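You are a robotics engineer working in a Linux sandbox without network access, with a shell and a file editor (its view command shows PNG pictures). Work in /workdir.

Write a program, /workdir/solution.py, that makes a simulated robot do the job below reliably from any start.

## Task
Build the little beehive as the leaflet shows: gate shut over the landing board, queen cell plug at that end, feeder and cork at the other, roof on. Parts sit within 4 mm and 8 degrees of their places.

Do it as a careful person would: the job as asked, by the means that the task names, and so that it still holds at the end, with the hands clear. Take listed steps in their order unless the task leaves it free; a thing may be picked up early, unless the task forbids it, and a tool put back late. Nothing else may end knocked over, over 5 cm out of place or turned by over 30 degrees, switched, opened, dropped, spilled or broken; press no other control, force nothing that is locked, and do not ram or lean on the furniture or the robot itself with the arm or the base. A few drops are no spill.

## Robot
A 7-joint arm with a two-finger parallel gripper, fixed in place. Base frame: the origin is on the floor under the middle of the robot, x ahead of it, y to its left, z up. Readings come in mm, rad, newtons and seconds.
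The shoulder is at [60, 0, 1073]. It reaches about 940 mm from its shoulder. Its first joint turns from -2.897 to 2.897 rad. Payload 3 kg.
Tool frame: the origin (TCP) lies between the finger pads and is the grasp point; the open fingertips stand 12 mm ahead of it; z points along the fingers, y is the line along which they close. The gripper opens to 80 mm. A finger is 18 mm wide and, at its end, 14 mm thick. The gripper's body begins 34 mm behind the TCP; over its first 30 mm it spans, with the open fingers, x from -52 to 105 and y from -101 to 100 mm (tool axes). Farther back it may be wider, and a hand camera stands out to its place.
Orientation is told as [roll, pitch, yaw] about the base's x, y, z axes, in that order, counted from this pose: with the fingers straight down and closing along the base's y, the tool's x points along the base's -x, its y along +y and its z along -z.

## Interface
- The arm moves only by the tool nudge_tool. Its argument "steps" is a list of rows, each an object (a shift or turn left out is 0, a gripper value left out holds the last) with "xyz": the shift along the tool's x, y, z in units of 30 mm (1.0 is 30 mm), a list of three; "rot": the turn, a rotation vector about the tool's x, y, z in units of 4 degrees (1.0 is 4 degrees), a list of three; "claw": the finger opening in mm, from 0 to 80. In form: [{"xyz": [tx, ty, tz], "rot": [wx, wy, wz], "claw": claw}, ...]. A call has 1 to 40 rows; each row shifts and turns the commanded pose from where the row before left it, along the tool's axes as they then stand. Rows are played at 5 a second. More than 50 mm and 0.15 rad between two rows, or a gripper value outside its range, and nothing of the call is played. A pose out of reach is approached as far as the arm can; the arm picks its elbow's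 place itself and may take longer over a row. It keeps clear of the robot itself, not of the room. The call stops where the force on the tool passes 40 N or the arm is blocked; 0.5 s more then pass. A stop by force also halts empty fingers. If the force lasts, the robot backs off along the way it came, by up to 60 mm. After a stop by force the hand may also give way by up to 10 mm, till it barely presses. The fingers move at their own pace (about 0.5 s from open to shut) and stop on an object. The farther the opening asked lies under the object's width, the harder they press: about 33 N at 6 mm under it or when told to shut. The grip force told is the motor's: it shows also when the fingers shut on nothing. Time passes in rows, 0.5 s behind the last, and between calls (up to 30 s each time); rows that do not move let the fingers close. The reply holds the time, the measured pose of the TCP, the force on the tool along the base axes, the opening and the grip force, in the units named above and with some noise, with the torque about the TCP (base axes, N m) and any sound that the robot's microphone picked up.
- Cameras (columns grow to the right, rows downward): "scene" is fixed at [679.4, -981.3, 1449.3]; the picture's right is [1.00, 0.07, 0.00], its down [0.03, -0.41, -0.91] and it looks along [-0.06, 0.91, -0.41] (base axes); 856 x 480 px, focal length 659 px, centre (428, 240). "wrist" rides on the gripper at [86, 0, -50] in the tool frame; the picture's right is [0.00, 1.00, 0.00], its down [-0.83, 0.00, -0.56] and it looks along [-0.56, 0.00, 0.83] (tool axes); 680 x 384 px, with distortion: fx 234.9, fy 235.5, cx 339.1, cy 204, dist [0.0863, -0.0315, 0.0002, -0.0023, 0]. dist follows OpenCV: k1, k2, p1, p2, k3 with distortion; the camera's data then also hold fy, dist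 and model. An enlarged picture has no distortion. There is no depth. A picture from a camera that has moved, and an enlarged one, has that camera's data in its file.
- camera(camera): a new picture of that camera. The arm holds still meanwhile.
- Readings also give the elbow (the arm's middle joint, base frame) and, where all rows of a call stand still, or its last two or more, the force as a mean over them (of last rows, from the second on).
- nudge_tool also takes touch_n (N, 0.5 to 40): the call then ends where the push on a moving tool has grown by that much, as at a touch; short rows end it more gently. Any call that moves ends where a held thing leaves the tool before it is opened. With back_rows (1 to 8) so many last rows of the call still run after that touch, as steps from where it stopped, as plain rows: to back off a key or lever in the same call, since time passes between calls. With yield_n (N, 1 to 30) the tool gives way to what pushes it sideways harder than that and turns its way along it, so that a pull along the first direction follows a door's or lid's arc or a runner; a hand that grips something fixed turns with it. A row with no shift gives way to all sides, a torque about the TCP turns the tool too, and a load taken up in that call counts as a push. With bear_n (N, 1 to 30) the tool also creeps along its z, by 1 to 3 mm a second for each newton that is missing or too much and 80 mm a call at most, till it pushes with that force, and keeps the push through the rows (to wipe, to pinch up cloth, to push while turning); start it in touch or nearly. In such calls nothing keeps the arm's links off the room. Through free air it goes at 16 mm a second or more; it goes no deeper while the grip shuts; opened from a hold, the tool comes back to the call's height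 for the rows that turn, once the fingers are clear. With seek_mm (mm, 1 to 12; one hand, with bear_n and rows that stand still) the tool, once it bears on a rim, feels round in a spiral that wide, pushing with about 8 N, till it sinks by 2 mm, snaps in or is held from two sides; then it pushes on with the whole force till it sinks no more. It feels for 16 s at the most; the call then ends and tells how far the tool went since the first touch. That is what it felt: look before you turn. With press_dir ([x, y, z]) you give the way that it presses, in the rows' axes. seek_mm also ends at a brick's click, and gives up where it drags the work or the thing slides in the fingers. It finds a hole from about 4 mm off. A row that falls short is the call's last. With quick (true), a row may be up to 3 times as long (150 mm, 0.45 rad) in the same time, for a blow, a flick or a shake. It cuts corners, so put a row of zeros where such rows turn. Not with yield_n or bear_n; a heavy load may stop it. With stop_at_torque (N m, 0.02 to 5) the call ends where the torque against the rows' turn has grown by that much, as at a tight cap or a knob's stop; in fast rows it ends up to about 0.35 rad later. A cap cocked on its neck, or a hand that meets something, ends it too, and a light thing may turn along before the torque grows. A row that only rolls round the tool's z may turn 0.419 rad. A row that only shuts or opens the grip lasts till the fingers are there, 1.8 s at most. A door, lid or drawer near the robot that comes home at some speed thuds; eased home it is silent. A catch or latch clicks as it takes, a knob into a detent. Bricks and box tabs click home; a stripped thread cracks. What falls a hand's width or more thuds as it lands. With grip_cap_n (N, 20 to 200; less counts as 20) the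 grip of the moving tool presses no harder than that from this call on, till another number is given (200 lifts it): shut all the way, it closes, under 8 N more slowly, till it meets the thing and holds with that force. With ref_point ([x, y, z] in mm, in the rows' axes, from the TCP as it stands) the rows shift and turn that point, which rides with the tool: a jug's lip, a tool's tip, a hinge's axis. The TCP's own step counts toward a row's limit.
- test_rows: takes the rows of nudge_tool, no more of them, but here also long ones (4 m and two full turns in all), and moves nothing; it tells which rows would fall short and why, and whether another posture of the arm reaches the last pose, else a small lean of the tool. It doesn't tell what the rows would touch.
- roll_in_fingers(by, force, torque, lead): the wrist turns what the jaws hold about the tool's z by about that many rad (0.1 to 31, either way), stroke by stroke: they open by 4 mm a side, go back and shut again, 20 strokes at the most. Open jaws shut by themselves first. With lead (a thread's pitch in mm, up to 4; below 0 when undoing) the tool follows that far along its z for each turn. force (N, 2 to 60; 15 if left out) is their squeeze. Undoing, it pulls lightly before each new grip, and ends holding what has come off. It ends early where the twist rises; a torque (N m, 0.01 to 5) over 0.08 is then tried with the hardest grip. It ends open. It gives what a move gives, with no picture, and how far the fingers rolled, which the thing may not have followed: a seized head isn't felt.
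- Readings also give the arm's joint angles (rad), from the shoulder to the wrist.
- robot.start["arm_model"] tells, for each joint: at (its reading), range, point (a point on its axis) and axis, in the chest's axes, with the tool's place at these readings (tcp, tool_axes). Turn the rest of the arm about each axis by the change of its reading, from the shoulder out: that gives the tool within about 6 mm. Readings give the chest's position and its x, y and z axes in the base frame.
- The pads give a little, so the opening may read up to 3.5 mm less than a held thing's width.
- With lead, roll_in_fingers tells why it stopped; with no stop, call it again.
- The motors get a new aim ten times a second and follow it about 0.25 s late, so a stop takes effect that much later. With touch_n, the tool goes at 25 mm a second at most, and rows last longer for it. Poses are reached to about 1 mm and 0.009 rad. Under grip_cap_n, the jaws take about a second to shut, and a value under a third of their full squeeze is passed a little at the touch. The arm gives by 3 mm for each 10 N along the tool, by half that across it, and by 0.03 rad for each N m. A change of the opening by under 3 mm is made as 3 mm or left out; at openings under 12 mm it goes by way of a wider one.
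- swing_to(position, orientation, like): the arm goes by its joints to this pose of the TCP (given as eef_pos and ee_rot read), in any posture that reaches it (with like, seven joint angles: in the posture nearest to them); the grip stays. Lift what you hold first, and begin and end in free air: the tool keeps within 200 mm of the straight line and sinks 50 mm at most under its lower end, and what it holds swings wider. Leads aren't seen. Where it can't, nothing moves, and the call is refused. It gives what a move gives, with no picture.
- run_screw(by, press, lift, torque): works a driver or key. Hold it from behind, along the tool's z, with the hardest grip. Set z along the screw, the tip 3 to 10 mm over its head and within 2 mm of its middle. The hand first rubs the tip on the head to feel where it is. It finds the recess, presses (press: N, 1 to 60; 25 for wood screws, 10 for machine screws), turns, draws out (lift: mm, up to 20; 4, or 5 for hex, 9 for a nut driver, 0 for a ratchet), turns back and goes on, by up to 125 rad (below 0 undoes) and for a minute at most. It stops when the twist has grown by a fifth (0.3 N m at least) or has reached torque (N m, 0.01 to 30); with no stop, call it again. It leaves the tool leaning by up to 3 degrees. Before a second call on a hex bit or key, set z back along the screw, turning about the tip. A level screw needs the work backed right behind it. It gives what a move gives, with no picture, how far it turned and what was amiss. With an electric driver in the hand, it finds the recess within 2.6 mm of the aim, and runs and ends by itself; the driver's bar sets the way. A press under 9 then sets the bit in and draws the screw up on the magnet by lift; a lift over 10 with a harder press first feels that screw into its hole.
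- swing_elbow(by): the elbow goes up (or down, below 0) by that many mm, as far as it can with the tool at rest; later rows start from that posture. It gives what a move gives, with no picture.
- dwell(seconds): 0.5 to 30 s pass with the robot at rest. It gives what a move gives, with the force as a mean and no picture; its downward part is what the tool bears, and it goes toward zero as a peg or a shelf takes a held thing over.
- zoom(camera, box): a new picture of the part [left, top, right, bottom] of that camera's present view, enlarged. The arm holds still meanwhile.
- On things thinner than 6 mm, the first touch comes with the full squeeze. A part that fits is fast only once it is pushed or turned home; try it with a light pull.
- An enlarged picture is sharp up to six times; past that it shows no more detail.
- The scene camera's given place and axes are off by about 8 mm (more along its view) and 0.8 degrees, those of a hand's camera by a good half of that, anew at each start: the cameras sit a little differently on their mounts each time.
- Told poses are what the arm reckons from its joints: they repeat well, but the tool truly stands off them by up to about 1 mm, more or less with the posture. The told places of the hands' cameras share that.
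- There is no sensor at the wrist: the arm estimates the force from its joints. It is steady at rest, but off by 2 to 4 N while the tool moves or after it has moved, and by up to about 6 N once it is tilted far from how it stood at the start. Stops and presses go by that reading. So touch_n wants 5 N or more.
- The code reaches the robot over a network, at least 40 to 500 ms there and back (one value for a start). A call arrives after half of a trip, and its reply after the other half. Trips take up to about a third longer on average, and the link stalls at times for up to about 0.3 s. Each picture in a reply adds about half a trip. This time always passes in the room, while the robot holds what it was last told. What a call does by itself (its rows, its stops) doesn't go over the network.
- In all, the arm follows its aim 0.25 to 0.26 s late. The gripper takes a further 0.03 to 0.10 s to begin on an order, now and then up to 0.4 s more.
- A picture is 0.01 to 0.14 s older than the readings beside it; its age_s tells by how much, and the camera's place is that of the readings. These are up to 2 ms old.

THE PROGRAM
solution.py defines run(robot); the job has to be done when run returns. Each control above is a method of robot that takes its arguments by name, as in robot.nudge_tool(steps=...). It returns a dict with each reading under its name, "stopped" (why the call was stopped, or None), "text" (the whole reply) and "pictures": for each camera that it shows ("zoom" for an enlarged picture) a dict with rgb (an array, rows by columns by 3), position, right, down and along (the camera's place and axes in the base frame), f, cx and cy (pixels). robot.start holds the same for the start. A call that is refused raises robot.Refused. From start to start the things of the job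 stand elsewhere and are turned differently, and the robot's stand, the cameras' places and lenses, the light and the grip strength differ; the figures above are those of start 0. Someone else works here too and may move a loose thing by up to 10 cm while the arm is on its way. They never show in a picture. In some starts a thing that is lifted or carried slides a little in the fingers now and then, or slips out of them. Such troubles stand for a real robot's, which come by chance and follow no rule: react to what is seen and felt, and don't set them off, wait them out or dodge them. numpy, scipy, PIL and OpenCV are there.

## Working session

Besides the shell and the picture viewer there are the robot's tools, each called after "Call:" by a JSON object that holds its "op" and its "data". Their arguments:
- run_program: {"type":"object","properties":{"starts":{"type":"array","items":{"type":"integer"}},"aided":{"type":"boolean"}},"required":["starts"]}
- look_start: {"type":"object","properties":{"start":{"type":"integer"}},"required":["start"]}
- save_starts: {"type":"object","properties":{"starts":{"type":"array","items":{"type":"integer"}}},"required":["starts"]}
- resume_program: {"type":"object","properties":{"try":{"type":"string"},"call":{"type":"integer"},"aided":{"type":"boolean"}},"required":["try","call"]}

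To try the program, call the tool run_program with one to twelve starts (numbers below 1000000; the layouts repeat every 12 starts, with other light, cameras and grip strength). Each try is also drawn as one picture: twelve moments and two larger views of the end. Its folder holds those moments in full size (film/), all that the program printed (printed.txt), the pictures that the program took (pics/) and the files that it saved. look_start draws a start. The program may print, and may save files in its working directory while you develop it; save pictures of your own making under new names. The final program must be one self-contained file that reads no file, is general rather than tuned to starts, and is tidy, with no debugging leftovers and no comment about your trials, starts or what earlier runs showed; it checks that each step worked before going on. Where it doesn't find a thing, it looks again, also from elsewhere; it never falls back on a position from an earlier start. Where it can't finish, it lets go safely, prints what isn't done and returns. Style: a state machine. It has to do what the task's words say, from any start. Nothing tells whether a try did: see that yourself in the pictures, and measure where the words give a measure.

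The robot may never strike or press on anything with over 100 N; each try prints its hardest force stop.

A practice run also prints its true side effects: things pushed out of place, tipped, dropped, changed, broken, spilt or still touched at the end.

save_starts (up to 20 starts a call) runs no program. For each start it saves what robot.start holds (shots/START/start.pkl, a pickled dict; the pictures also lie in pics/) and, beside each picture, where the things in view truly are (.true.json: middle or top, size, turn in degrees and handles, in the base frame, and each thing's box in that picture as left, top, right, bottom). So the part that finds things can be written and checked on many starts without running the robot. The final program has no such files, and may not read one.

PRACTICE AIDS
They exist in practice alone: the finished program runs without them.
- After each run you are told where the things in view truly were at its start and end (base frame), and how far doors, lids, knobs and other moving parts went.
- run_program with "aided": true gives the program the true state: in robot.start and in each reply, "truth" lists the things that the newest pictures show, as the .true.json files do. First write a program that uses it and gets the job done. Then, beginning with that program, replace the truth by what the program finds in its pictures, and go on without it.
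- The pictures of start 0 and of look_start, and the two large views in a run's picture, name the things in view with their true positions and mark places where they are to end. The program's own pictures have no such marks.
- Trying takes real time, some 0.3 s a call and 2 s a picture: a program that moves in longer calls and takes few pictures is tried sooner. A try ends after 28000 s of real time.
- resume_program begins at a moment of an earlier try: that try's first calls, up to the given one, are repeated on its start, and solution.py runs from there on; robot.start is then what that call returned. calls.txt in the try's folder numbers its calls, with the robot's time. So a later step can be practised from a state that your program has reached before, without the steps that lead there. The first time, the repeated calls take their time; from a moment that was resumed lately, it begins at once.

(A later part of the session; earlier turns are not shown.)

```bash
cd /workdir; cat src/10_geometry.py src/20_parts.py src/30_arm.py
```

```text
"""Builds the little beehive.

Lengths are in mm, angles in degrees unless a name says otherwise, and poses
are 4x4 matrices.  Every part has a solid model that is fitted to the edges in
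the wrist camera's pictures.  A state machine follows the leaflet's steps and
checks each one in a fresh picture before it goes on.
"""
import contextlib
import dataclasses
import functools
import heapq
import itertools

import cv2
import numpy as np
from scipy.optimize import least_squares
from scipy.spatial.transform import Rotation

# ---------------------------------------------------------------- geometry

UP = np.array([0.0, 0.0, 1.0])


def shift(x=0.0, y=0.0, z=0.0):
    pose = np.eye(4)
    pose[:3, 3] = x, y, z
    return pose


def twist(six):
    """The pose for a shift (mm) and a rotation vector (rad)."""
    pose = shift(*six[:3])
    pose[:3, :3] = Rotation.from_rotvec(six[3:]).as_matrix()
    return pose


def untwist(pose):
    return np.r_[pose[:3, 3], Rotation.from_matrix(pose[:3, :3]).as_rotvec()]


def turn(axis, degrees):
    i, j = {"x": (1, 2), "y": (2, 0), "z": (0, 1)}[axis]
    c, s = np.cos(np.radians(degrees)), np.sin(np.radians(degrees))
    pose = np.eye(4)
    pose[i, i], pose[i, j], pose[j, i], pose[j, j] = c, -s, s, c
    return pose


def inv(pose):
    back = np.eye(4)
    back[:3, :3] = pose[:3, :3].T
    back[:3, 3] = -pose[:3, :3].T @ pose[:3, 3]
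    return back


def apply(pose, points):
    return np.asarray(points, float) @ pose[:3, :3].T + pose[:3, 3]


def unit(vectors):
    return vectors / np.maximum(np.linalg.norm(vectors, axis=-1, keepdims=True), 1e-9)


def cross(a, b):
    return np.array([a[1] * b[2] - a[2] * b[1], a[2] * b[0] - a[0] * b[2], a[0] * b[1] - a[1] * b[0]])


def heading(vector):
    return np.degrees(np.arctan2(vector[1], vector[0]))


def angle_between(a, b):
    return np.degrees(np.arccos(np.clip(unit(a) @ unit(b), -1, 1)))


def apart(a, b):
    """The distance and the angle between two poses."""
    six = untwist(inv(a) @ b)
    return np.linalg.norm(six[:3]), np.degrees(np.linalg.norm(six[3:]))


def blend(a, b, share):
    """The pose on the straight way from a to b."""
    return a @ twist(untwist(inv(a) @ b) * share)


def raised(pose, height):
    return shift(z=height) @ pose


def levelled(pose):
    """The upright pose with the same place and heading."""
    return shift(*pose[:3, 3]) @ turn("z", heading(pose[:3, 0]))


class Prism:
    """A convex outline drawn out along z, on the way to which it may grow or shrink by the taper."""

    def __init__(self, outline, bottom, top, paint, taper=1.0):
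        self.outline, self.paint = np.array(outline, float), paint
        self.bottom, self.top, self.taper = bottom, top, taper
        self.round = len(outline) > 4
        foot = np.c_[self.outline, np.full(len(outline), bottom)]
        sides = unit(np.cross(np.roll(foot, -1, 0) - foot, foot * (taper - 1, taper - 1, 0) + (top - bottom) * UP))
        self.normals = np.vstack([sides, -UP, UP])
        self.offsets = np.r_[(sides * foot).sum(1), -bottom, top]

    def edges(self):
        """Yields the two ends, the two faces' normals and whether the edge is only a limb."""
        for k, here in enumerate(self.outline):
            there = self.outline[(k + 1) % len(self.outline)]
            side = self.normals[k]
            yield np.r_[here, self.bottom], np.r_[there, self.bottom], side, -UP, False
            yield np.r_[here * self.taper, self.top], np.r_[there * self.taper, self.top], side, UP, False
            before = self.normals[(k - 1) % len(self.outline)]
            yield np.r_[here, self.bottom], np.r_[here * self.taper, self.top], side, before, self.round

    def faces(self, spacing):
        """Yields points spread over the faces, clear of the edges, each with its normal."""
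        low, high = np.r_[self.outline.min(0), self.bottom], np.r_[self.outline.max(0), self.top]
        counts = np.maximum(np.round((high - low) / spacing), 1)
        grid = [a + (b - a) * (np.arange(n) + 0.5) / n for a, b, n in zip(low, high, counts)]
        for x, y in itertools.product(*grid[:2]):
            if (self.normals[:-2, :2] @ (x, y) < self.offsets[:-2] - 0.9).all():
                yield np.r_[x, y, self.bottom, -UP]
                yield np.r_[x, y, self.top, UP]
        for k in range(0, len(self.outline), 3 if self.round else 1):
            here, there = self.outline[k], self.outline[(k + 1) % len(self.outline)]
            count = max(1, round(np.linalg.norm(there - here) / spacing))
            for share, z in itertools.product((np.arange(count) + 0.5) / count, grid[2]):
                yield np.r_[here + share * (there - here), z, self.normals[k]]

    def distance(self, points):
        """A lower bound of the distance from the points; negative inside."""
        return (points @ self.normals.T - self.offsets).max(1)

    def hides(self, points, eye):
        """Which points have this solid between them and the eye."""
        start = points @ self.normals.T - self.offsets + 0.15
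        slope = (self.normals @ eye - self.offsets + 0.15) - start
        slope[abs(slope) < 1e-9] = 1e-9
        crossing = -start / slope
        enter = np.where(slope < 0, crossing, 0).max(1)
        leave = np.where(slope > 0, crossing, 1).min(1)
        return enter < leave


def box(x, y, z, paint=None):
    """A box from three ranges; a single number is a width about zero."""
    (x0, x1), (y0, y1), (z0, z1) = (sorted(r) if np.ndim(r) else (-r / 2, r / 2) for r in (x, y, z))
    return Prism([(x0, y0), (x1, y0), (x1, y1), (x0, y1)], z0, z1, paint)


def disc(diameter, z, paint=None, x=0.0, y=0.0, taper=1.0):
    around = np.linspace(0, 2 * np.pi, 24, endpoint=False)
    return Prism(np.c_[np.cos(around), np.sin(around)] * diameter / 2 + (x, y), *z, paint, taper)


def turned(profile, paint=None):
    """The solids of a turned piece, from its diameters at rising heights."""
    return [disc(a, (low, high), paint, taper=b / a) for (a, low), (b, high) in zip(profile, profile[1:])]


class Shape:
    """A union of prisms, with points along its outer edges, round its marks and over its skin."""

    def __init__(self, solids, paint=None, marks=(), spacing=2.5):
        self.solids, self.marks = solids, marks
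        rows = []
        for solid in list(solids) + list(marks):
            for a, b, first, second, limb in solid.edges():
                if solid in marks:
                    if second[2] < 1:
                        continue
                    first = UP
                count = max(1, int(round(np.linalg.norm(b - a) / spacing)))
                for share in (np.arange(count) + 0.5) / count:
                    rows.append(np.r_[a + share * (b - a), unit(b - a), first, second, limb])
        rows = np.array(rows)
        points, first, second = rows[:, :3], rows[:, 6:9], rows[:, 9:12]
        is_mark = (first == second).all(1)
        outer = np.ones(len(rows), bool)
        for probe in (first + second, first - 0.5 * second, second - 0.5 * first):
            outer &= self.distance(points + 0.1 * probe) > 0
        rows = rows[outer | is_mark]
        self.points, self.tangents = rows[:, :3], rows[:, 3:6]
        self.first, self.second, self.limb = rows[:, 6:9], rows[:, 9:12], rows[:, 12] > 0
        self.low, self.high = self.points.min(0), self.points.max(0)
        self.middle = (self.low + self.high) / 2
        self.radius = np.linalg.norm(self.points - self.middle, axis=1).max()
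        faces = [(row, solid.paint or paint) for solid in solids for row in solid.faces(3 * spacing)]
        rows = np.array([row for row, _ in faces])
        outer = self.distance(rows[:, :3] + 0.1 * rows[:, 3:]) > 0
        for mark in marks:
            outer &= mark.distance(rows[:, :3]) > 1
        self.skin, self.normals = rows[outer, :3], rows[outer, 3:]
        self.paints = np.array([name for _, name in faces])[outer]
        self.cloud = np.vstack([self.points[::2], self.skin])

    def distance(self, points):
        return np.min([solid.distance(points) for solid in self.solids], axis=0)

    def hides(self, points, eye):
        hidden = np.zeros(len(points), bool)
        rays = points - eye
        nearest = np.clip(rays @ (self.middle - eye) / (rays * rays).sum(1), 0, 1)
        near = np.linalg.norm(eye + nearest[:, None] * rays - self.middle, axis=1) < self.radius + 2
        if near.any():
            hidden[near] = np.any([solid.hides(points[near], eye) for solid in self.solids], axis=0)
        return hidden

    def facing(self, eye):
        """Which edge points can show from the eye, if nothing is in between."""
        rays = eye - self.points
        first, second = (rays * self.first).sum(1) > 0, (rays * self.second).sum(1) > 0
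        return np.where(self.limb, first != second, first | second)



def separation(a, a_pose, b, b_pose, limit):
    """How far two shapes are apart, up to the limit; negative where they overlap."""
    relative = inv(b_pose) @ a_pose
    if np.linalg.norm(apply(relative, a.middle) - b.middle) < a.radius + b.radius + limit:
        for points, shape in ((apply(relative, a.cloud), b), (apply(inv(relative), b.cloud), a)):
            near = points[((points > shape.low - max(limit, 0)) & (points < shape.high + max(limit, 0))).all(1)]
            if len(near):
                limit = min(limit, shape.distance(near).min())
    return limit

# ---------------------------------------------------------------- the kit

SIGNS = (1, -1)
RACKS = {"wall rack": {"blue": (0,), "side": (69.8, 139.9)}, "frame rack": {"frame": (-65, 0, 65)}}
RACKED, PEGS = ("side", "blue", "entrance", "frame"), ("plug", "cork")
SMALL = ("stand", *PEGS)
FLOOR_TOP, SIDE_TOP, POST_TOP, BLOCK_TOP = 24.0, 124.0, 152.0, 30.0


def hive_shape():
    solids = [box(162, 178.2, (14, FLOOR_TOP)), box(100, (-119, -89.3), (16, FLOOR_TOP), "yellow")]
    post = [((57.3, 81), (65.3, 89.1)), ((72.3, 81), (59.3, 65.3)),
            ((51.3, 59.75), (59.3, 67.8)), ((51.3, 57.3), (80.3, 89.1))]
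    for a, b, (x, y) in itertools.product(SIGNS, SIGNS, post):
        solids.append(box(np.multiply(x, a), np.multiply(y, b), (FLOOR_TOP, POST_TOP)))
    return Shape(solids, "pine")


def side_shape():
    ends = [-64.45] + [y + side for y in (-45, -15, 15, 45) for side in (-5.9, 5.9)] + [64.45]
    teeth = [box(ends[k:k + 2], 10.8, (90, 99.8)) for k in range(0, 10, 2)]
    return Shape([box(128.9, 10.8, (0, 90))] + teeth, "green")


def entrance_shape():
    solids = [box(112.9, 10.8, (14, 127.9))]
    for a in SIGNS:
        solids += [box((13 * a, 56.45 * a), 10.8, (0, 14)),
                   box((18.8 * a, 26 * a), (-11.9, -5.4), (0, 55.7), "metal"),
                   box((13 * a, 26 * a), (-14.6, -11.9), (0, 55.7), "metal")]
    return Shape(solids, "yellow", spacing=2)


def frame_shape():
    bars = [box((49 * a, 55 * a), 14, (0, 75)) for a in SIGNS]
    return Shape(bars + [box(110, 13.9, (75, 83.8)), box(142, 9.8, (76, 83.8)),
                         box(98, 14, (0, 6)), box(98, 3, (6, 75), "wax")], "pine")


def feeder_shape():
    solids = [box(95, 15, (0, 2))]
    for a in SIGNS:
        solids += [box(99.4, (7.5 * a, 9.7 * a), (0, 83.8)), box((47.5 * a, 49.7 * a), 15, (0, 83.8)),
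                   box((49.7 * a, 70.9 * a), 9.8, (76, 83.8))]
    return Shape(solids, "red")


def cover_shape():
    lips = [box((72.6 * a, 80.6 * a), 57.1, (0, 8)) for a in SIGNS]
    return Shape(lips + [box(161.2, 57.1, (8, 15.8))], "oak", [disc(12, (8, 15.8))])


def roof_shape():
    solids = [box(181, 197, (24, 27.8), "metal"), box(167, 183, (21, 24)), box(69.6, 15.6, (27.8, 52), "teak")]
    for a in SIGNS:
        solids += [box((83.5 * a, 90.5 * a), 197, (0, 24)), box(167, (91.5 * a, 98.5 * a), (0, 24))]
    return Shape(solids, "rust", spacing=3)


def stand_shape():
    screws = [disc(6.3, (0, 21.5), x=15 * a, y=9 * b) for a in SIGNS for b in SIGNS]
    return Shape([box(50, (3.3 * a, 15 * a), (0, 21.5)) for a in SIGNS], "pine", screws, spacing=2)


def block_shape():
    holes = [disc(12.5, (0, 29.8), x=30 * a) for a in SIGNS]
    screws = [disc(6.3, (0, 29.8), x=52 * a, y=10.8 * a) for a in SIGNS]
    return Shape([box(120, 36, (0, 29.8))], "pine", holes + screws)


def rack_shape(width, ends):
    return Shape([box(width, ends[k:k + 2], (0, 18)) for k in range(0, len(ends), 2)], "pine", spacing=4)


SHAPES = {
    "hive": hive_shape(),
    "side": side_shape(),
    "entrance": entrance_shape(),
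    "blue": Shape([box(112.9, 10.8, (0, 127.9))], "blue"),
    "gate": Shape([box(35.9, 5, (0, 89.8)), box(15.8, (-17.6, -2.5), (68, 87.7), "teak")], "metal", spacing=1.5),
    "frame": frame_shape(),
    "feeder": feeder_shape(),
    "cover": cover_shape(),
    "plug": Shape(turned([(20, 0), (20, 12), (17.8, 14)]) + turned([(10, -10), (11, -8), (11, 0)])
                  + turned([(4, -28), (8, -23), (8.6, -10)], "cell"), "amber", spacing=1.5),
    "cork": Shape(turned([(20.2, 0), (21, 10), (18, 14)]) + turned([(9.2, -8), (11, -5.5), (11, 0)]), "cork", spacing=1.5),
    "roof": roof_shape(),
    "stand": stand_shape(),
    "block": block_shape(),
    "wall rack": rack_shape(109, (-18.4, -6.5, 6.5, 63.3, 76.3, 133.2, 146.6, 214, 245, 256.4)),
    "frame rack": rack_shape(99, (-152, -140.4, -118.8, -73, -56.9, -8.1, 8.1, 56.9, 73.3, 84.7)),
    "leaflet": Shape([box(420, 2, (0, 306))], "metal", spacing=5),
    "easel": Shape([box(470, 4, (0, 330))], "metal", spacing=6),
}


def laid(kind, axis="x", degrees=0):
    """The pose of a thing that is tipped over like this and rests on the plane z = 0."""
    return raised(turn(axis, degrees), -apply(turn(axis, degrees), SHAPES[kind].points)[:, 2].min())


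# How things stand on the table, and how else they may be met.
STANCES = {kind: np.eye(4) for kind in SHAPES}
STANCES.update(gate=laid("gate", "x", 77.5), plug=laid("plug", "x", 90), cork=laid("cork", "x", 90),
               leaflet=laid("leaflet", "x", -30))
RESTS = {kind: [stance] for kind, stance in STANCES.items()}
RESTS["gate"] += [laid("gate", "x", 100), laid("gate", "x", -90), np.eye(4)]
ON_END = {"side": 90, "entrance": 90, "blue": 90, "frame": 78.1, "feeder": 74.4}
LEANS = {"gate": 3, "plug": 0.3, "cork": 0.3, "leaflet": 1, "side": 0.5, "entrance": 0.5, "blue": 0.5, "frame": 0.5}


def finger_solids(gap, margin=0.0):
    steps = ((0, 14.4, -6, 12, 18), (8, 18, -10, -6, 19), (10, 20.2, -14, -10, 19), (11, 22.3, -18, -14, 20),
             (11, 25.5, -34, -18, 22))
    return [box(width + 2 * margin, np.multiply((gap / 2 + inner - margin, gap / 2 + outer + margin), a),
                (back - margin, front + margin))
            for a in SIGNS for inner, outer, back, front, width in steps]


@functools.lru_cache(None)
def hand_shape(gap):
    """The gripper in the tool frame, with its camera and the wrist behind it."""
    solids = [box(38, 202, (-64, -34)), box(58, 204, (-115, -64)), box((-53, -29), 26, (-81, -43)),
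              box((70, 106), 26, (-84, -49)), box((28, 70), 12, (-100, -68)), disc(104, (-260, -115))]
    return Shape(solids + finger_solids(gap), spacing=4)


@functools.lru_cache(None)
def blind_shape(gap):
    """What the gripper hides from its own camera."""
    return Shape([box(42, 204, (-64, -32))] + finger_solids(gap, 1.5), spacing=20)
# ---------------------------------------------------------------- the arm

DOWN = turn("y", 180)
UPPER_ARM, FOREARM, WRIST_OFFSET, HAND_LENGTH, LINK_RADIUS = 326.6, 392.8, 88.0, 207.0, 62.0
FOREARM_SKEW, STRUT_OFFSET, CLOSEST_WRIST = 0.212, 70.0, 290.0
FINGERTIP = 12.0
MAX_ROWS = 40


class Setback(Exception):
    """A step did not work out and has to be begun again."""


def tool_pose(reply):
    return shift(*reply["eef_pos"]) @ twist(
        np.r_[0, 0, 0, Rotation.from_euler("xyz", reply["ee_rot"]).as_rotvec()]) @ DOWN


def rows_through(start, poses):
    rows = []
    for a, b in zip([start] + poses, poses):
        step = untwist(inv(a) @ b)
        rows.append({"xyz": (step[:3] / 30).tolist(), "rot": (np.degrees(step[3:]) / 4).tolist()})
    return rows


def divide(start, poses, step, angle=7.5):
    """The way through the poses in steps no longer than given."""
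    way = []
    for a, b in zip([start] + poses, poses):
        distance, rotation = apart(a, b)
        count = int(np.ceil(max(distance / step, rotation / angle) - 1e-6))
        way += [blend(a, b, (k + 1) / count) for k in range(count)]
    return way or poses[-1:]


class Arm:
    """Moves the tool through poses in the base frame and keeps the latest readings."""

    def __init__(self, robot):
        self.robot = robot
        self.shoulder = np.add(robot.start["chest position"], robot.start["arm_model"]["point"][0])
        self.note(robot.start)
        self.aim = self.pose

    def note(self, reply):
        self.pose = tool_pose(reply)
        self.gap = reply["finger_gap"]
        self.force = np.array(reply["ft_force"])
        self.joints, self.elbow = np.array(reply["joint angles"]), np.array(reply["elbow"])
        self.stopped = reply["stopped"]

    def follow(self, way, rest=0, **options):
        """Plays one row for each pose; tells whether the tool got to the last."""
        way = way + way[-1:] * rest
        for first in range(0, len(way), MAX_ROWS):
            part = way[first:first + MAX_ROWS]
            start = self.aim
            reply = self.robot.nudge_tool(steps=rows_through(start, part), **options)
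            self.note(reply)
            distance, rotation = apart(self.pose, part[-1])
            short = "out of reach" in reply["text"] and (distance > 3 or rotation > 1.5)
            self.aim = self.pose if self.stopped or short else part[-1]
            if self.stopped and "row's line" in self.stopped:
                self.aim = min(divide(start, part, 0.25, 1), key=lambda pose: np.linalg.norm(pose[:3, 3] - self.pose[:3, 3]))
            if self.stopped or short or distance > 15 or rotation > 5:
                log("  off", self.polar(part[-1]), six(inv(part[-1]) @ self.pose), np.round(self.leeway(part[-1])), self.joints)
                return False
        return True

    def move(self, *poses, speed=150, rest=0, **options):
        """Goes straight from pose to pose."""
        return self.follow(divide(self.aim, list(poses), speed / 5), rest, **options)

    def go(self, *poses, **options):
        """A move that has to arrive."""
        if not self.move(*poses, **options):
            raise Setback(f"the arm did not arrive ({self.stopped or 'out of reach'})")

    def feel(self, pose, force=6, speed=20):
        """Goes straight towards the pose until something is touched."""
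        length = apart(self.aim, pose)[0]
        near = blend(self.aim, pose, max(0, 1 - 9 / max(length, 1)))
        way = divide(self.aim, [near], speed / 5) if length > 9 else []
        return self.follow(way + divide(near, [pose], 1.5), touch_n=force)

    def fingers(self, opening, **options):
        self.note(self.robot.nudge_tool(steps=[{"claw": float(np.clip(opening, 0, 80))}], **options))

    def raise_elbow(self):
        """Brings the elbow back up if it has drifted to the side."""
        if np.linalg.norm(self.elbow - self.shoulder - self.posture(self.pose)[1]) > 35:
            log("  elbow", self.joints, (self.elbow - self.shoulder - self.posture(self.pose)[1]).round())
            self.note(self.robot.swing_elbow(by=300))
            log("  elbow", self.joints, (self.elbow - self.shoulder - self.posture(self.pose)[1]).round())

    def untwine(self):
        """Takes the arm, by its joints, out of a twisted posture; the tool must be high over everything."""
        bearing, _, height, *_ = self.polar(self.pose)
        pose = self.from_polar([bearing, 560, height, 0, 0, 45])
        orientation = Rotation.from_matrix((pose @ DOWN)[:3, :3]).as_euler("xyz")
        self.note(self.robot.swing_to(position=pose[:3, 3].tolist(), orientation=orientation.tolist(),
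                                      like=[np.radians(bearing), 0.1, 0, 2, 0, 1.1, -0.8]))
        self.aim = self.pose

    def posture(self, pose):
        """The wrist and the elbow, seen from the shoulder, and the axes of the forearm and of the wrist's hinge."""
        axis = pose[:3, 2]
        flange = pose[:3, 3] - HAND_LENGTH * axis - self.shoulder
        hinge = unit(cross(UP, flange))
        for _ in range(3):
            wrist = flange - WRIST_OFFSET * unit(cross(axis, hinge))
            length, left = np.linalg.norm(wrist), unit(cross(UP, wrist))
            slope = np.arccos(min(1, (FOREARM ** 2 + length ** 2 - UPPER_ARM ** 2) / (2 * FOREARM * length)))
            link, forearm = ((np.cos(angle) * wrist + np.sin(angle) * cross(left, wrist)) / length
                             for angle in (slope, slope + FOREARM_SKEW))
            hinge = cross(forearm, axis)
            hinge = unit(hinge + (0.1 + max(0, -hinge @ left)) * left)
        return wrist, wrist - FOREARM * link, forearm, hinge

    def leeway(self, pose):
        """How far the arm is, in mm or degrees, from being stretched, from being cramped and from its last joint's stops."""
        wrist, _, forearm, hinge = self.posture(pose)
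        axis, left, length = pose[:3, 2], unit(cross(UP, wrist)), np.linalg.norm(wrist)
        bend = np.degrees(np.arctan2(cross(forearm, axis) @ left, forearm @ axis))
        cramp = min(length - CLOSEST_WRIST, bend + 18, 12 + 1.5 * max(bend, 0) - np.degrees(abs(np.arcsin(axis @ left))))
        roll = self.polar(pose)[5]
        roll += (np.degrees(np.arctan2(pose[:3, 0] @ -hinge, pose[:3, 1] @ hinge)) - roll + 180) % 360 - 180
        return UPPER_ARM + FOREARM - length, cramp, 164 - abs(roll - 45)

    def links(self, pose):
        """Points along the middle of the forearm and of the strut on its left side."""
        wrist, elbow, forearm, hinge = self.posture(pose)
        strut = wrist + STRUT_OFFSET * hinge
        return self.shoulder + np.vstack([np.linspace(wrist, elbow, 10), np.linspace(strut, strut - 150 * forearm, 5)])

    def polar(self, pose):
        """Bearing, radius, height, the lean in the frame of that bearing, and the roll about the tool."""
        offset = pose[:3, 3] - self.shoulder
        bearing = heading(offset)
        local = turn("z", -bearing) @ pose
        axis = cross(-UP, local[:3, 2])
        lean = unit(axis) * np.radians(angle_between(-UP, local[:3, 2]))
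        roll = heading((inv(twist(np.r_[0, 0, 0, lean])) @ local @ DOWN)[:3, 0])
        return np.array([bearing, np.hypot(*offset[:2]), pose[2, 3], lean[0], lean[1], (roll + 135) % 360 - 135])

    def from_polar(self, values):
        bearing, radius, height, lean_x, lean_y, roll = values
        return (shift(*self.shoulder[:2]) @ turn("z", bearing) @ shift(radius, 0, height)
                @ twist([0, 0, 0, lean_x, lean_y, 0]) @ turn("z", roll) @ DOWN)

    def within_reach(self, pose, spare=12):
        """The pose, moved towards the robot or away from it as far as it has to be."""
        values = self.polar(pose)
        while self.leeway(self.from_polar(values))[1] < 0 and values[1] < 700:
            values[1] += 10
        while self.leeway(self.from_polar(values))[0] < spare and values[1] > 300:
            values[1] -= 5
        return self.from_polar(values)

    def arc(self, start, goal):
        """Poses on a way round the shoulder that keeps the last joint within its range."""
        a, b = self.polar(start), self.polar(goal)
        change = b - a
        length = np.linalg.norm([np.radians(change[0]) * (a[1] + b[1]) / 2, change[1], change[2]])
        count = int(np.ceil(max(length / 130, abs(change[5]) / 35, np.linalg.norm(change[3:5]) / 0.4, 1e-6)))
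        return [self.within_reach(self.from_polar(a + change * k / count), 6) for k in range(1, count)] + [goal]

    def can_follow(self, poses):
        """Asks the robot whether it would reach the poses, one after the other."""
        try:
            reply = self.robot.test_rows(steps=rows_through(self.aim, poses[:MAX_ROWS]))
        except self.robot.Refused:
            return False
        return "would fall short" not in reply
```

```bash
cd /workdir; cat src/70_plan.py
```

```text
# ---------------------------------------------------------------- grips and places


@dataclasses.dataclass(eq=False)
class Hold:
    """A way to grip a part: the tool's pose in the part's frame, before and after the fingers shut."""
    pose: np.ndarray
    width: float
    opening: float
    cost: float = 0.0
    approach: np.ndarray = None

    def __post_init__(self):
        if self.approach is None:
            self.approach = self.pose


def pinches(point, width, opening, yaws=(0, 180), tilt=0, cost=0.0):
    """Grips from above that close along y, or along x for a yaw of 90; the hand leans by the tilt."""
    lean = turn("z", yaws[0]) @ turn("y", tilt) @ turn("z", -yaws[0])
    return [Hold(shift(*point) @ lean @ turn("z", yaw) @ DOWN, width, opening, cost) for yaw in yaws]


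def lowest_corner(tilt):
    """How far the fingers' lowest corner lies from the TCP when the hand leans: towards the lean, and down."""
    sin, cos = np.sin(np.radians(abs(tilt))), np.cos(np.radians(tilt))
    return 9 * cos - FINGERTIP * sin, FINGERTIP * cos + 9 * sin


def top_holds(top, depth, width, opening, tilts=(0, -15, 15, -30, 30), offsets=(0,)):
    """Grips on the top edge of an upright part, whose lowest corner is the depth below it."""
    holds = []
    for tilt, offset in itertools.product(tilts, offsets):
        point = offset, 0, top - depth + lowest_corner(tilt)[1]
        holds += pinches(point, width, opening, tilt=tilt, cost=abs(tilt) / 8 + abs(offset) / 12)
    return holds


def tipping_holds():
    """Grips for a feeder beyond upright reach: the far finger tips it into the leaning hand."""
    holds = []
    for hold, side, (tip, lean) in itertools.product(top_holds(83.8, 22, 20, 80, (0, -15, 15), (0, -30, 30)), SIGNS,
                                                     ((8, 10), (13, 18), (14, 23), (14, 28))):
        tipped = shift(y=9.7 * side) @ turn("x", -tip * side) @ shift(y=-9.7 * side) @ shift(*hold.pose[:3, 3])
        approach = tipped @ turn("x", (tip - lean) * side) @ shift(*-hold.pose[:3, 3]) @ hold.pose
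        holds.append(Hold(hold.pose, 20, 80, hold.cost + 4 + lean / 4, approach))
    return holds


def corner_holds(length, height, width):
    """Grips on the faces at a plate's corners, by which it is turned a quarter round in its own plane."""
    holds = []
    for side, end, tilt in itertools.product(SIGNS, SIGNS, (30, 45, 60)):
        point = side * (length / 2 - 9), 0, height / 2 + end * (height / 2 - 9)
        holds += pinches(point, width, width + 16, tilt=side * (90 - end * tilt), cost=8)
    return holds


def ear_holds(length, width):
    """Grips across an ear of a part that lies on its face, by which it is stood on its other end."""
    holds = []
    for side, face, lean in itertools.product(SIGNS, SIGNS, (30, 45, 58)):
        ahead, depth = lowest_corner(lean)
        point = side * (length / 2 + 2 + 18 * np.cos(np.radians(lean)) - ahead), 0, depth + 1.8 - width / 2
        holds += [Hold(shift(z=80) @ turn("x", 90 * face) @ hold.pose, 8, 22, 8) for hold in pinches(point, 8, 22, tilt=side * lean)]
    return holds


def bar_holds():
    """Grips across the side bar of a frame that lies or leans, by which it is stood upright."""
    holds = []
    for side, face, lean in itertools.product(SIGNS, SIGNS, (30, 45, 58)):
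        holds += pinches((52 * side, face * (2.7 + lowest_corner(lean)[1]), 60), 6, 20, ACROSS, face * (90 - lean), 10)
    return holds


def gate_holds():
    """Grips on the knob; across the top, clear of the wall behind the rails; and lower down, for moving it aside."""
    holds = pinches((0, -7.5, 93.5), 20, 36, cost=6)
    for tilt, point in ((0, (-13.2, 88)), (9, (-13.2, 89)), (-15, (-13.5, 88)), (-30, (-15, 87)), (-45, (-19.5, 79)),
                        (-55, (-19.5, 79))):
        holds += pinches((0, *point), 16, 34, ACROSS, tilt, abs(tilt) / 15)
    for tilt in (32, 39, 46, 51):
        ahead, depth = lowest_corner(tilt)
        holds += pinches((0, -3 - ahead, 83 - 5.5 / np.tan(np.radians(tilt)) + depth), 36, 52, ACROSS, tilt)
    for along, lean in itertools.product((68, 45, 20), (-30, -15, 0, 15, 30, 45)):
        lift = max(2, (1.8 + lowest_corner(lean)[1] - apply(STANCES["gate"], [0, 0, along])[2]) / STANCES["gate"][2, 1])
        holds += pinches((0, lift, along), 36, 52, ACROSS, 77.5 + lean, 1 + lift / 5)
    return holds


ACROSS, ALL_ROUND = (90, 270), tuple(range(0, 360, 30))


def peg_holds(width):
    """Grips on a peg's head: from above as it stands; aslant as it lies, to stand it up; or just to move it aside."""
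    holds = pinches((0, 0, 15), width, width + 14, ALL_ROUND)
    for tilt in (41, 47, 53):
        stem_hidden, stem_in_view = pinches((0, 6.8, 14), width, width + 14, ACROSS, tilt)
        holds += [stem_in_view, dataclasses.replace(stem_hidden, cost=2)]
    holds += pinches((0, 2, -2), width, width + 14, ACROSS, 135, 8)
    for skew, lean in itertools.product((0, -14, 14, -28, 28), (0, 20, 40)):
        ahead, depth = lowest_corner(lean)
        lying = turn("x", -90) @ shift(y=-7) @ turn("z", skew)
        holds += [Hold(lying @ hold.pose, width + abs(skew) / 12, width + 16, 3 + abs(skew) / 7 + lean / 20)
                  for hold in pinches((0, -ahead if lean else 0, depth - 8), width, width, ACROSS, lean)]
    return holds


HOLDS = {
    "side": top_holds(99.8, 14, 11, 30) + corner_holds(129, 99.8, 11),
    "entrance": top_holds(127.9, 28, 11, 30) + corner_holds(113, 127.9, 11),
    "blue": top_holds(127.9, 28, 11, 30) + corner_holds(113, 127.9, 11),
    "gate": gate_holds(),
    "frame": top_holds(83.8, 12, 14, 30) + corner_holds(110, 83.8, 14) + ear_holds(110, 14) + bar_holds(),
    "feeder": top_holds(83.8, 13, 20, 40, offsets=(0, -25, 25)) + tipping_holds() + corner_holds(99.4, 83.8, 20) + ear_holds(99.4, 19.4),
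    "cover": top_holds(15.8, 10.8, 57, 67, (0, -15, 15), (0, -25, 25, -45, 45)),
    "plug": peg_holds(20) + [Hold(turn("x", -90) @ hold.pose, 42, 56, 8) for hold in pinches((0, 7, 4.5), 42, 56)],
    "cork": peg_holds(21),
    "roof": top_holds(52, 20.5, 16, 40, (0, -12, 12)),
}
SHELVES = [("cover", (0, 0, 16), (80, 100)), *[("roof", (0, 54 * a, 28), (65, 90, 115)) for a in SIGNS],
           *[("roof", (64 * a, 0, 28), (0,)) for a in SIGNS]]
SYMMETRY = {"entrance": (0,), "gate": (0,), "plug": ALL_ROUND, "cork": ALL_ROUND}


@dataclasses.dataclass(eq=False)
class Berth:
    """Where a part is let go: a pose on its anchor, or in the room if there is none.

    The part is lined up by sight at each of the stops, which are heights over that pose, to within the
    tolerance.  It then goes down until it rests, or is let go there in the air if it is to drop.
    Above the last stop it may come in at a slant along its y axis, until its foot leans on the anchor.
    """
    anchor: Body
    place: np.ndarray
    stops: tuple
    tolerance: tuple = (0.45, 0.45)
    drop: bool = False
    opening: float = 10.0
    room: float = 1.5
    force: float = 6.0
    seated: float = 4.5
    slant: float = 0.0
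    price: float = 0.0

    @property
    def pose(self):
        return self.anchor.pose @ self.place if self.anchor else self.place

    def over(self, height):
        return raised(self.pose, height) @ shift(y=self.slant * max(0, height - self.stops[-1]))

    def turns(self, yaws):
        return [dataclasses.replace(self, place=self.place @ turn("z", yaw)) for yaw in yaws]


def standoff(tool, distance=70):
    """A pose on the hand's way down to the tool pose."""
    return shift(*distance * unit(UP - tool[:3, 2])) @ tool


def draggable(body):
    """Whether the body lies so that fingertips pressed on its top can draw it over the table."""
    if body.kind in ("roof", "cover"):
        return body.pose[2, 2] > 0.9
    return body.kind in HOLDS and abs(body.pose[2, 1]) > 0.9


class Planner:
    """Chooses grips that suit both where a part is and where it is to go."""

    def __init__(self, scene):
        self.scene, self.arm = scene, scene.arm
        self.uneven = []

    def strain(self, tool):
        """How awkward the pose is for the arm; infinite if it is out of reach."""
        spare, cramp, roll = self.arm.leeway(tool)
        if spare < 4 or cramp < 0 or roll < 4 or tool[2, 2] > -0.4:
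            return np.inf
        return 12 / spare + 15 / (cramp + 4) + 15 / roll + (angle_between(tool[:3, 2], -UP) / 45) ** 2

    def pick_cost(self, part, pose, hold):
        tool = pose @ hold.approach
        cost = self.strain(tool) + hold.cost
        if cost == np.inf or self.strain(standoff(tool)) == np.inf:
            return np.inf
        hand = hand_shape(round(hold.opening))
        if apply(tool, hand.points)[:, 2].min() < self.scene.table + 0.8:
            return np.inf
        room = 25
        for distance in (0, 15, 40, 70):
            room = self.scene.room_for(hand, standoff(tool, distance), [part], room)
            if room < 2 or separation(hand, standoff(tool, distance), part.shape, pose, 2) < 1:
                return np.inf
        return cost + 8 / room if self.scene.room_for_forearm(tool, [part]) > 5 else np.inf

    def place_cost(self, part, berth, hold):
        tool = berth.pose @ hold.pose
        cost = self.strain(tool) + self.strain(raised(tool, berth.stops[0]))
        if cost == np.inf:
            return np.inf
        hand = hand_shape(round(hold.width + berth.opening))
        if apply(tool, hand.points)[:, 2].min() < self.scene.table + 0.8:
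            return np.inf
        room = self.scene.room_for(hand, tool, [part])
        if room < berth.room or self.scene.room_for_forearm(tool, [part]) < 5:
            return np.inf
        return cost + 8 / max(room, 3) + berth.price

    def playable(self, pick, place):
        """Whether the robot itself agrees that it can make the moves."""
        way = [self.arm.aim]
        for tool in (pick, place):
            high = self.arm.within_reach(raised(tool, 120), 6)
            way += self.arm.arc(way[-1], high) + [tool, high]
        return self.arm.can_follow(way[1:])

    def even(self, place):
        """Whether no part has failed to come to rest near the place."""
        return all(apart(place, spot)[0] > 90 for spot in self.uneven)

    def stages(self, part):
        """Free places where the part can be set down to be gripped anew: on the table, or on a loose flat part."""
        scene, pose = self.scene, self.arm.aim @ part.pose if part.held else part.pose
        stances = [STANCES[part.kind]]
        if part.kind in ON_END and pose[2, 2] < 0.9:
            stances += [laid(part.kind, "y", ON_END[part.kind] * side) for side in SIGNS]
        stances = [shift(*-apply(stance, part.shape.middle)[:2]) @ stance for stance in stances]
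        places = [shift(*spot) @ turn("z", yaw) for spot in scene.free_spots(pose[:3, 3], 26) for yaw in range(0, 360, 30)]
        if part.kind == "gate":
            places = [body.pose @ shift(*spot) @ turn("z", yaw + 180 * half) for kind, spot, yaws in SHELVES
                      for body in scene.every(kind) for yaw in yaws for half in (0, 1)] + places
        for place, stance in itertools.product(places, stances):
            if self.even(place) and self.arm.polar(place)[1] < 790 and scene.room_for(part.shape, raised(place @ stance, 10), [part], 9) > 7:
                yield Berth(None, place @ stance, (25,), tolerance=(1.5, 1.5), opening=14, room=1.2, force=5)

    def direct(self, part, picks, berths):
        """The ways from the picks straight to the berths, the best first."""
        ways = [(cost + self.place_cost(part, berth, hold), hold, berth) for hold, cost in picks for berth in berths]
        return sorted((way for way in ways if way[0] < np.inf), key=lambda way: way[0])

    def staged(self, part, picks, berths, depth=2):
        """The ways from the picks to stages from where the berths, or else such stages, can be served."""
        onward = {}
        for cost, hold, _ in self.direct(part, [(hold, 0) for hold in HOLDS[part.kind] if hold.approach is hold.pose], berths):
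            onward.setdefault(hold, cost)
        ways, useful = [], []
        for stage in self.stages(part) if picks else ():
            stage.price = min([cost + self.pick_cost(part, stage.pose, hold) for hold, cost in onward.items()] + [np.inf])
            if stage.price < np.inf:
                useful.append(stage)
                ways += self.direct(part, picks[:12], [stage])[:1]
            if len(ways) >= 12:
                break
        if useful and not ways and depth > 1:
            return self.staged(part, picks, useful[:12], depth - 1)
        return sorted(ways, key=lambda way: way[0])

    def route(self, part, berths, may_stage=True):
        """The grip and the berth or stage for the part's next move, or None."""
        picks = [(hold, self.pick_cost(part, part.pose, hold)) for hold in HOLDS[part.kind]]
        picks = sorted((pick for pick in picks if pick[1] < np.inf), key=lambda pick: pick[1])
        upright = [pick for pick in picks if pick[0].approach is pick[0].pose]
        for choose, among in ((self.direct, upright), (self.staged, picks))[:1 + may_stage]:
            for _, hold, berth in choose(part, among, berths)[:6] if among else ():
                if self.playable(part.pose @ hold.approach, berth.pose @ hold.pose):
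                    return hold, berth
        return None

    def refuge(self, part, width, home):
        """Where the held part can be set down as it is now gripped: where it came from or on a stage; else None."""
        hold = Hold(inv(part.pose), width, width)
        return next((berth for berth in itertools.chain([home], self.stages(part))
                     if self.even(berth.pose) and self.place_cost(part, berth, hold) < np.inf), None)

    def room_to_slide(self, part, offset):
        """The room round the part if it is shifted so; none if that is farther from the robot or towards the table's edge."""
        scene, middle = self.scene, part.middle + offset
        farthest = max(np.hypot(*(part.middle - self.arm.shoulder)[:2]) + 6, 760)
        if np.hypot(*(middle - self.arm.shoulder)[:2]) > farthest:
            return -np.inf
        if scene.depth_in_kit(middle) < min(scene.depth_in_kit(part.middle) - 1, -30):
            return -np.inf
        return scene.room_for(part.shape, shift(*offset) @ part.pose, [part], 8)

    def slides(self, part, berths, step=10.0):
        """First strokes of free ways over the table to where the part can be gripped, the best first; a peg rolls."""
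        axes, holds = step * levelled(part.pose)[:3, :2], HOLDS[part.kind]
        room = functools.lru_cache(None)(lambda cell: self.room_to_slide(part, axes @ cell))
        if part.kind in ("roof", "cover"):
            holds = {hold for _, hold, _ in self.direct(part, [(hold, 0) for hold in holds], berths)}

        def first_stroke(path):
            least = min(map(room, path)) - 1
            return axes @ next(cell for cell in path[::-1] if cell == path[1] or all(
                room(tuple(spot)) > least for spot in np.linspace((0, 0), cell, 12)))

        queue, seen, found = [(0.0, [(0, 0)])], set(), []
        while queue and queue[0][0] < min([450] + [25 * total for total, _ in found]):
            length, path = heapq.heappop(queue)
            if path[-1] in seen:
                continue
            seen.add(path[-1])
            cost = min([self.pick_cost(part, shift(*axes @ path[-1]) @ part.pose, hold) for hold in holds] + [np.inf])
            if cost < np.inf and length:
                found.append((cost + length / 25, path))
            for move in itertools.product((-1, 0, 1), (0,) if part.kind in PEGS else (-1, 0, 1)):
                cell = path[-1][0] + move[0], path[-1][1] + move[1]
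                if cell not in seen and room(cell) > min(room((0, 0)), 0) - 1:
                    heapq.heappush(queue, (length + step * np.hypot(*move) + 3 * (8 - room(cell)), path + [cell]))
        return [first_stroke(path) for _, path in sorted(found)[:6]]

    def dragging(self, part, stroke):
        """The part, where the shut fingertips are to press on its top and how far to draw it from there; or None."""
        upward = part.shape.normals @ part.pose[2, :3] > 0.9
        levels = np.round((part.shape.skin * part.shape.normals).sum(1), 1)
        level = max(set(levels[upward]), key=lambda value: (levels[upward] == value).sum() + value)
        spots = apply(part.pose, part.shape.skin[upward & (levels == level)])
        middle, inward = spots.mean(0), unit((self.arm.shoulder - part.middle) * (1, 1, 0))
        if part.kind in PEGS:
            middle = apply(part.pose, 7 * UP) + 10 * UP - 6 * unit(stroke)
        spans = ((spots - middle) @ inward).max(), ((spots - middle) @ unit(stroke)).max()
        leans = [(lean, 0) for lean in range(0, 50, 5)] + list(itertools.product((8, 15, 28), range(30, 360, 30)))
        corners = np.array([(9 * a, 14.4 * b, FINGERTIP) for a in SIGNS for b in SIGNS])
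        options = []
        for ahead in (spans[0] - 50, spans[0] - 30) if part.kind == "roof" else (0,):
            point = middle + ahead * inward
            way = unit(stroke) * min(np.linalg.norm(stroke) * 1.15, max(32, 1.6 * (spans[1] - ahead)))
            for (lean, side), roll in itertools.product(leans, range(-90, 181, 15)):
                tool = turn("z", heading(-inward) + side) @ turn("y", -lean) @ turn("z", roll - side) @ DOWN
                tips = apply(tool, corners)
                edge = tips[tips[:, 2] < np.sort(tips[:, 2])[1] + 0.1]
                if part.kind in PEGS and np.ptp(edge @ unit(stroke)) < 20:
                    continue
                tool = shift(*point - (*edge.mean(0)[:2], edge[:, 2].min())) @ tool
                strain = max(self.strain(tool), self.strain(shift(*way) @ tool), self.strain(standoff(tool, 40)))
                options.append((strain + abs(roll) / 400 + lean / 15 + ahead / 40, tool, way))
        for strain, tool, way in sorted(options, key=lambda option: option[0]):
            if strain < np.inf and all(self.scene.room_for(hand_shape(0), pose, [part], 5) > 4
                                       for pose in (tool, shift(*way) @ tool, standoff(tool, 40))):
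                return part, tool, way
        return None

    def pulls(self, part, berths):
        """Yields bodies to drag, each with a stroke: the part itself, then loose neighbours that are in the way."""
        scene = self.scene
        if draggable(part):
            yield from ((part, stroke) for stroke in self.slides(part, berths))
        neighbours = [body for body in scene.besides(part, *scene.one("hive").riders)
                      if draggable(body) and separation(part.shape, part.pose, body.shape, body.pose, 60) < 60]
        for body in sorted(neighbours, key=lambda body: -body.shape.radius):
            scene.bodies.remove(body)
            helps = self.route(part, berths) or (draggable(part) and self.slides(part, berths))
            scene.bodies.append(body)
            strokes = [length * turn("z", yaw)[:3, 0] for length in (55, 30) for yaw in range(0, 360, 20)] if helps else []
            least = min(self.room_to_slide(body, np.zeros(3)), 3) - 1
            gains = [(separation(part.shape, part.pose, body.shape, shift(*stroke) @ body.pose, 120), k)
                     for k, stroke in enumerate(strokes)
                     if all(self.room_to_slide(body, stroke * share) > least for share in (0.25, 0.5, 0.75, 1))]
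            now = separation(part.shape, part.pose, body.shape, body.pose, 120)
            yield from ((body, strokes[k]) for gap, k in sorted(gains, reverse=True)[:4] if gap > now + 8)
```

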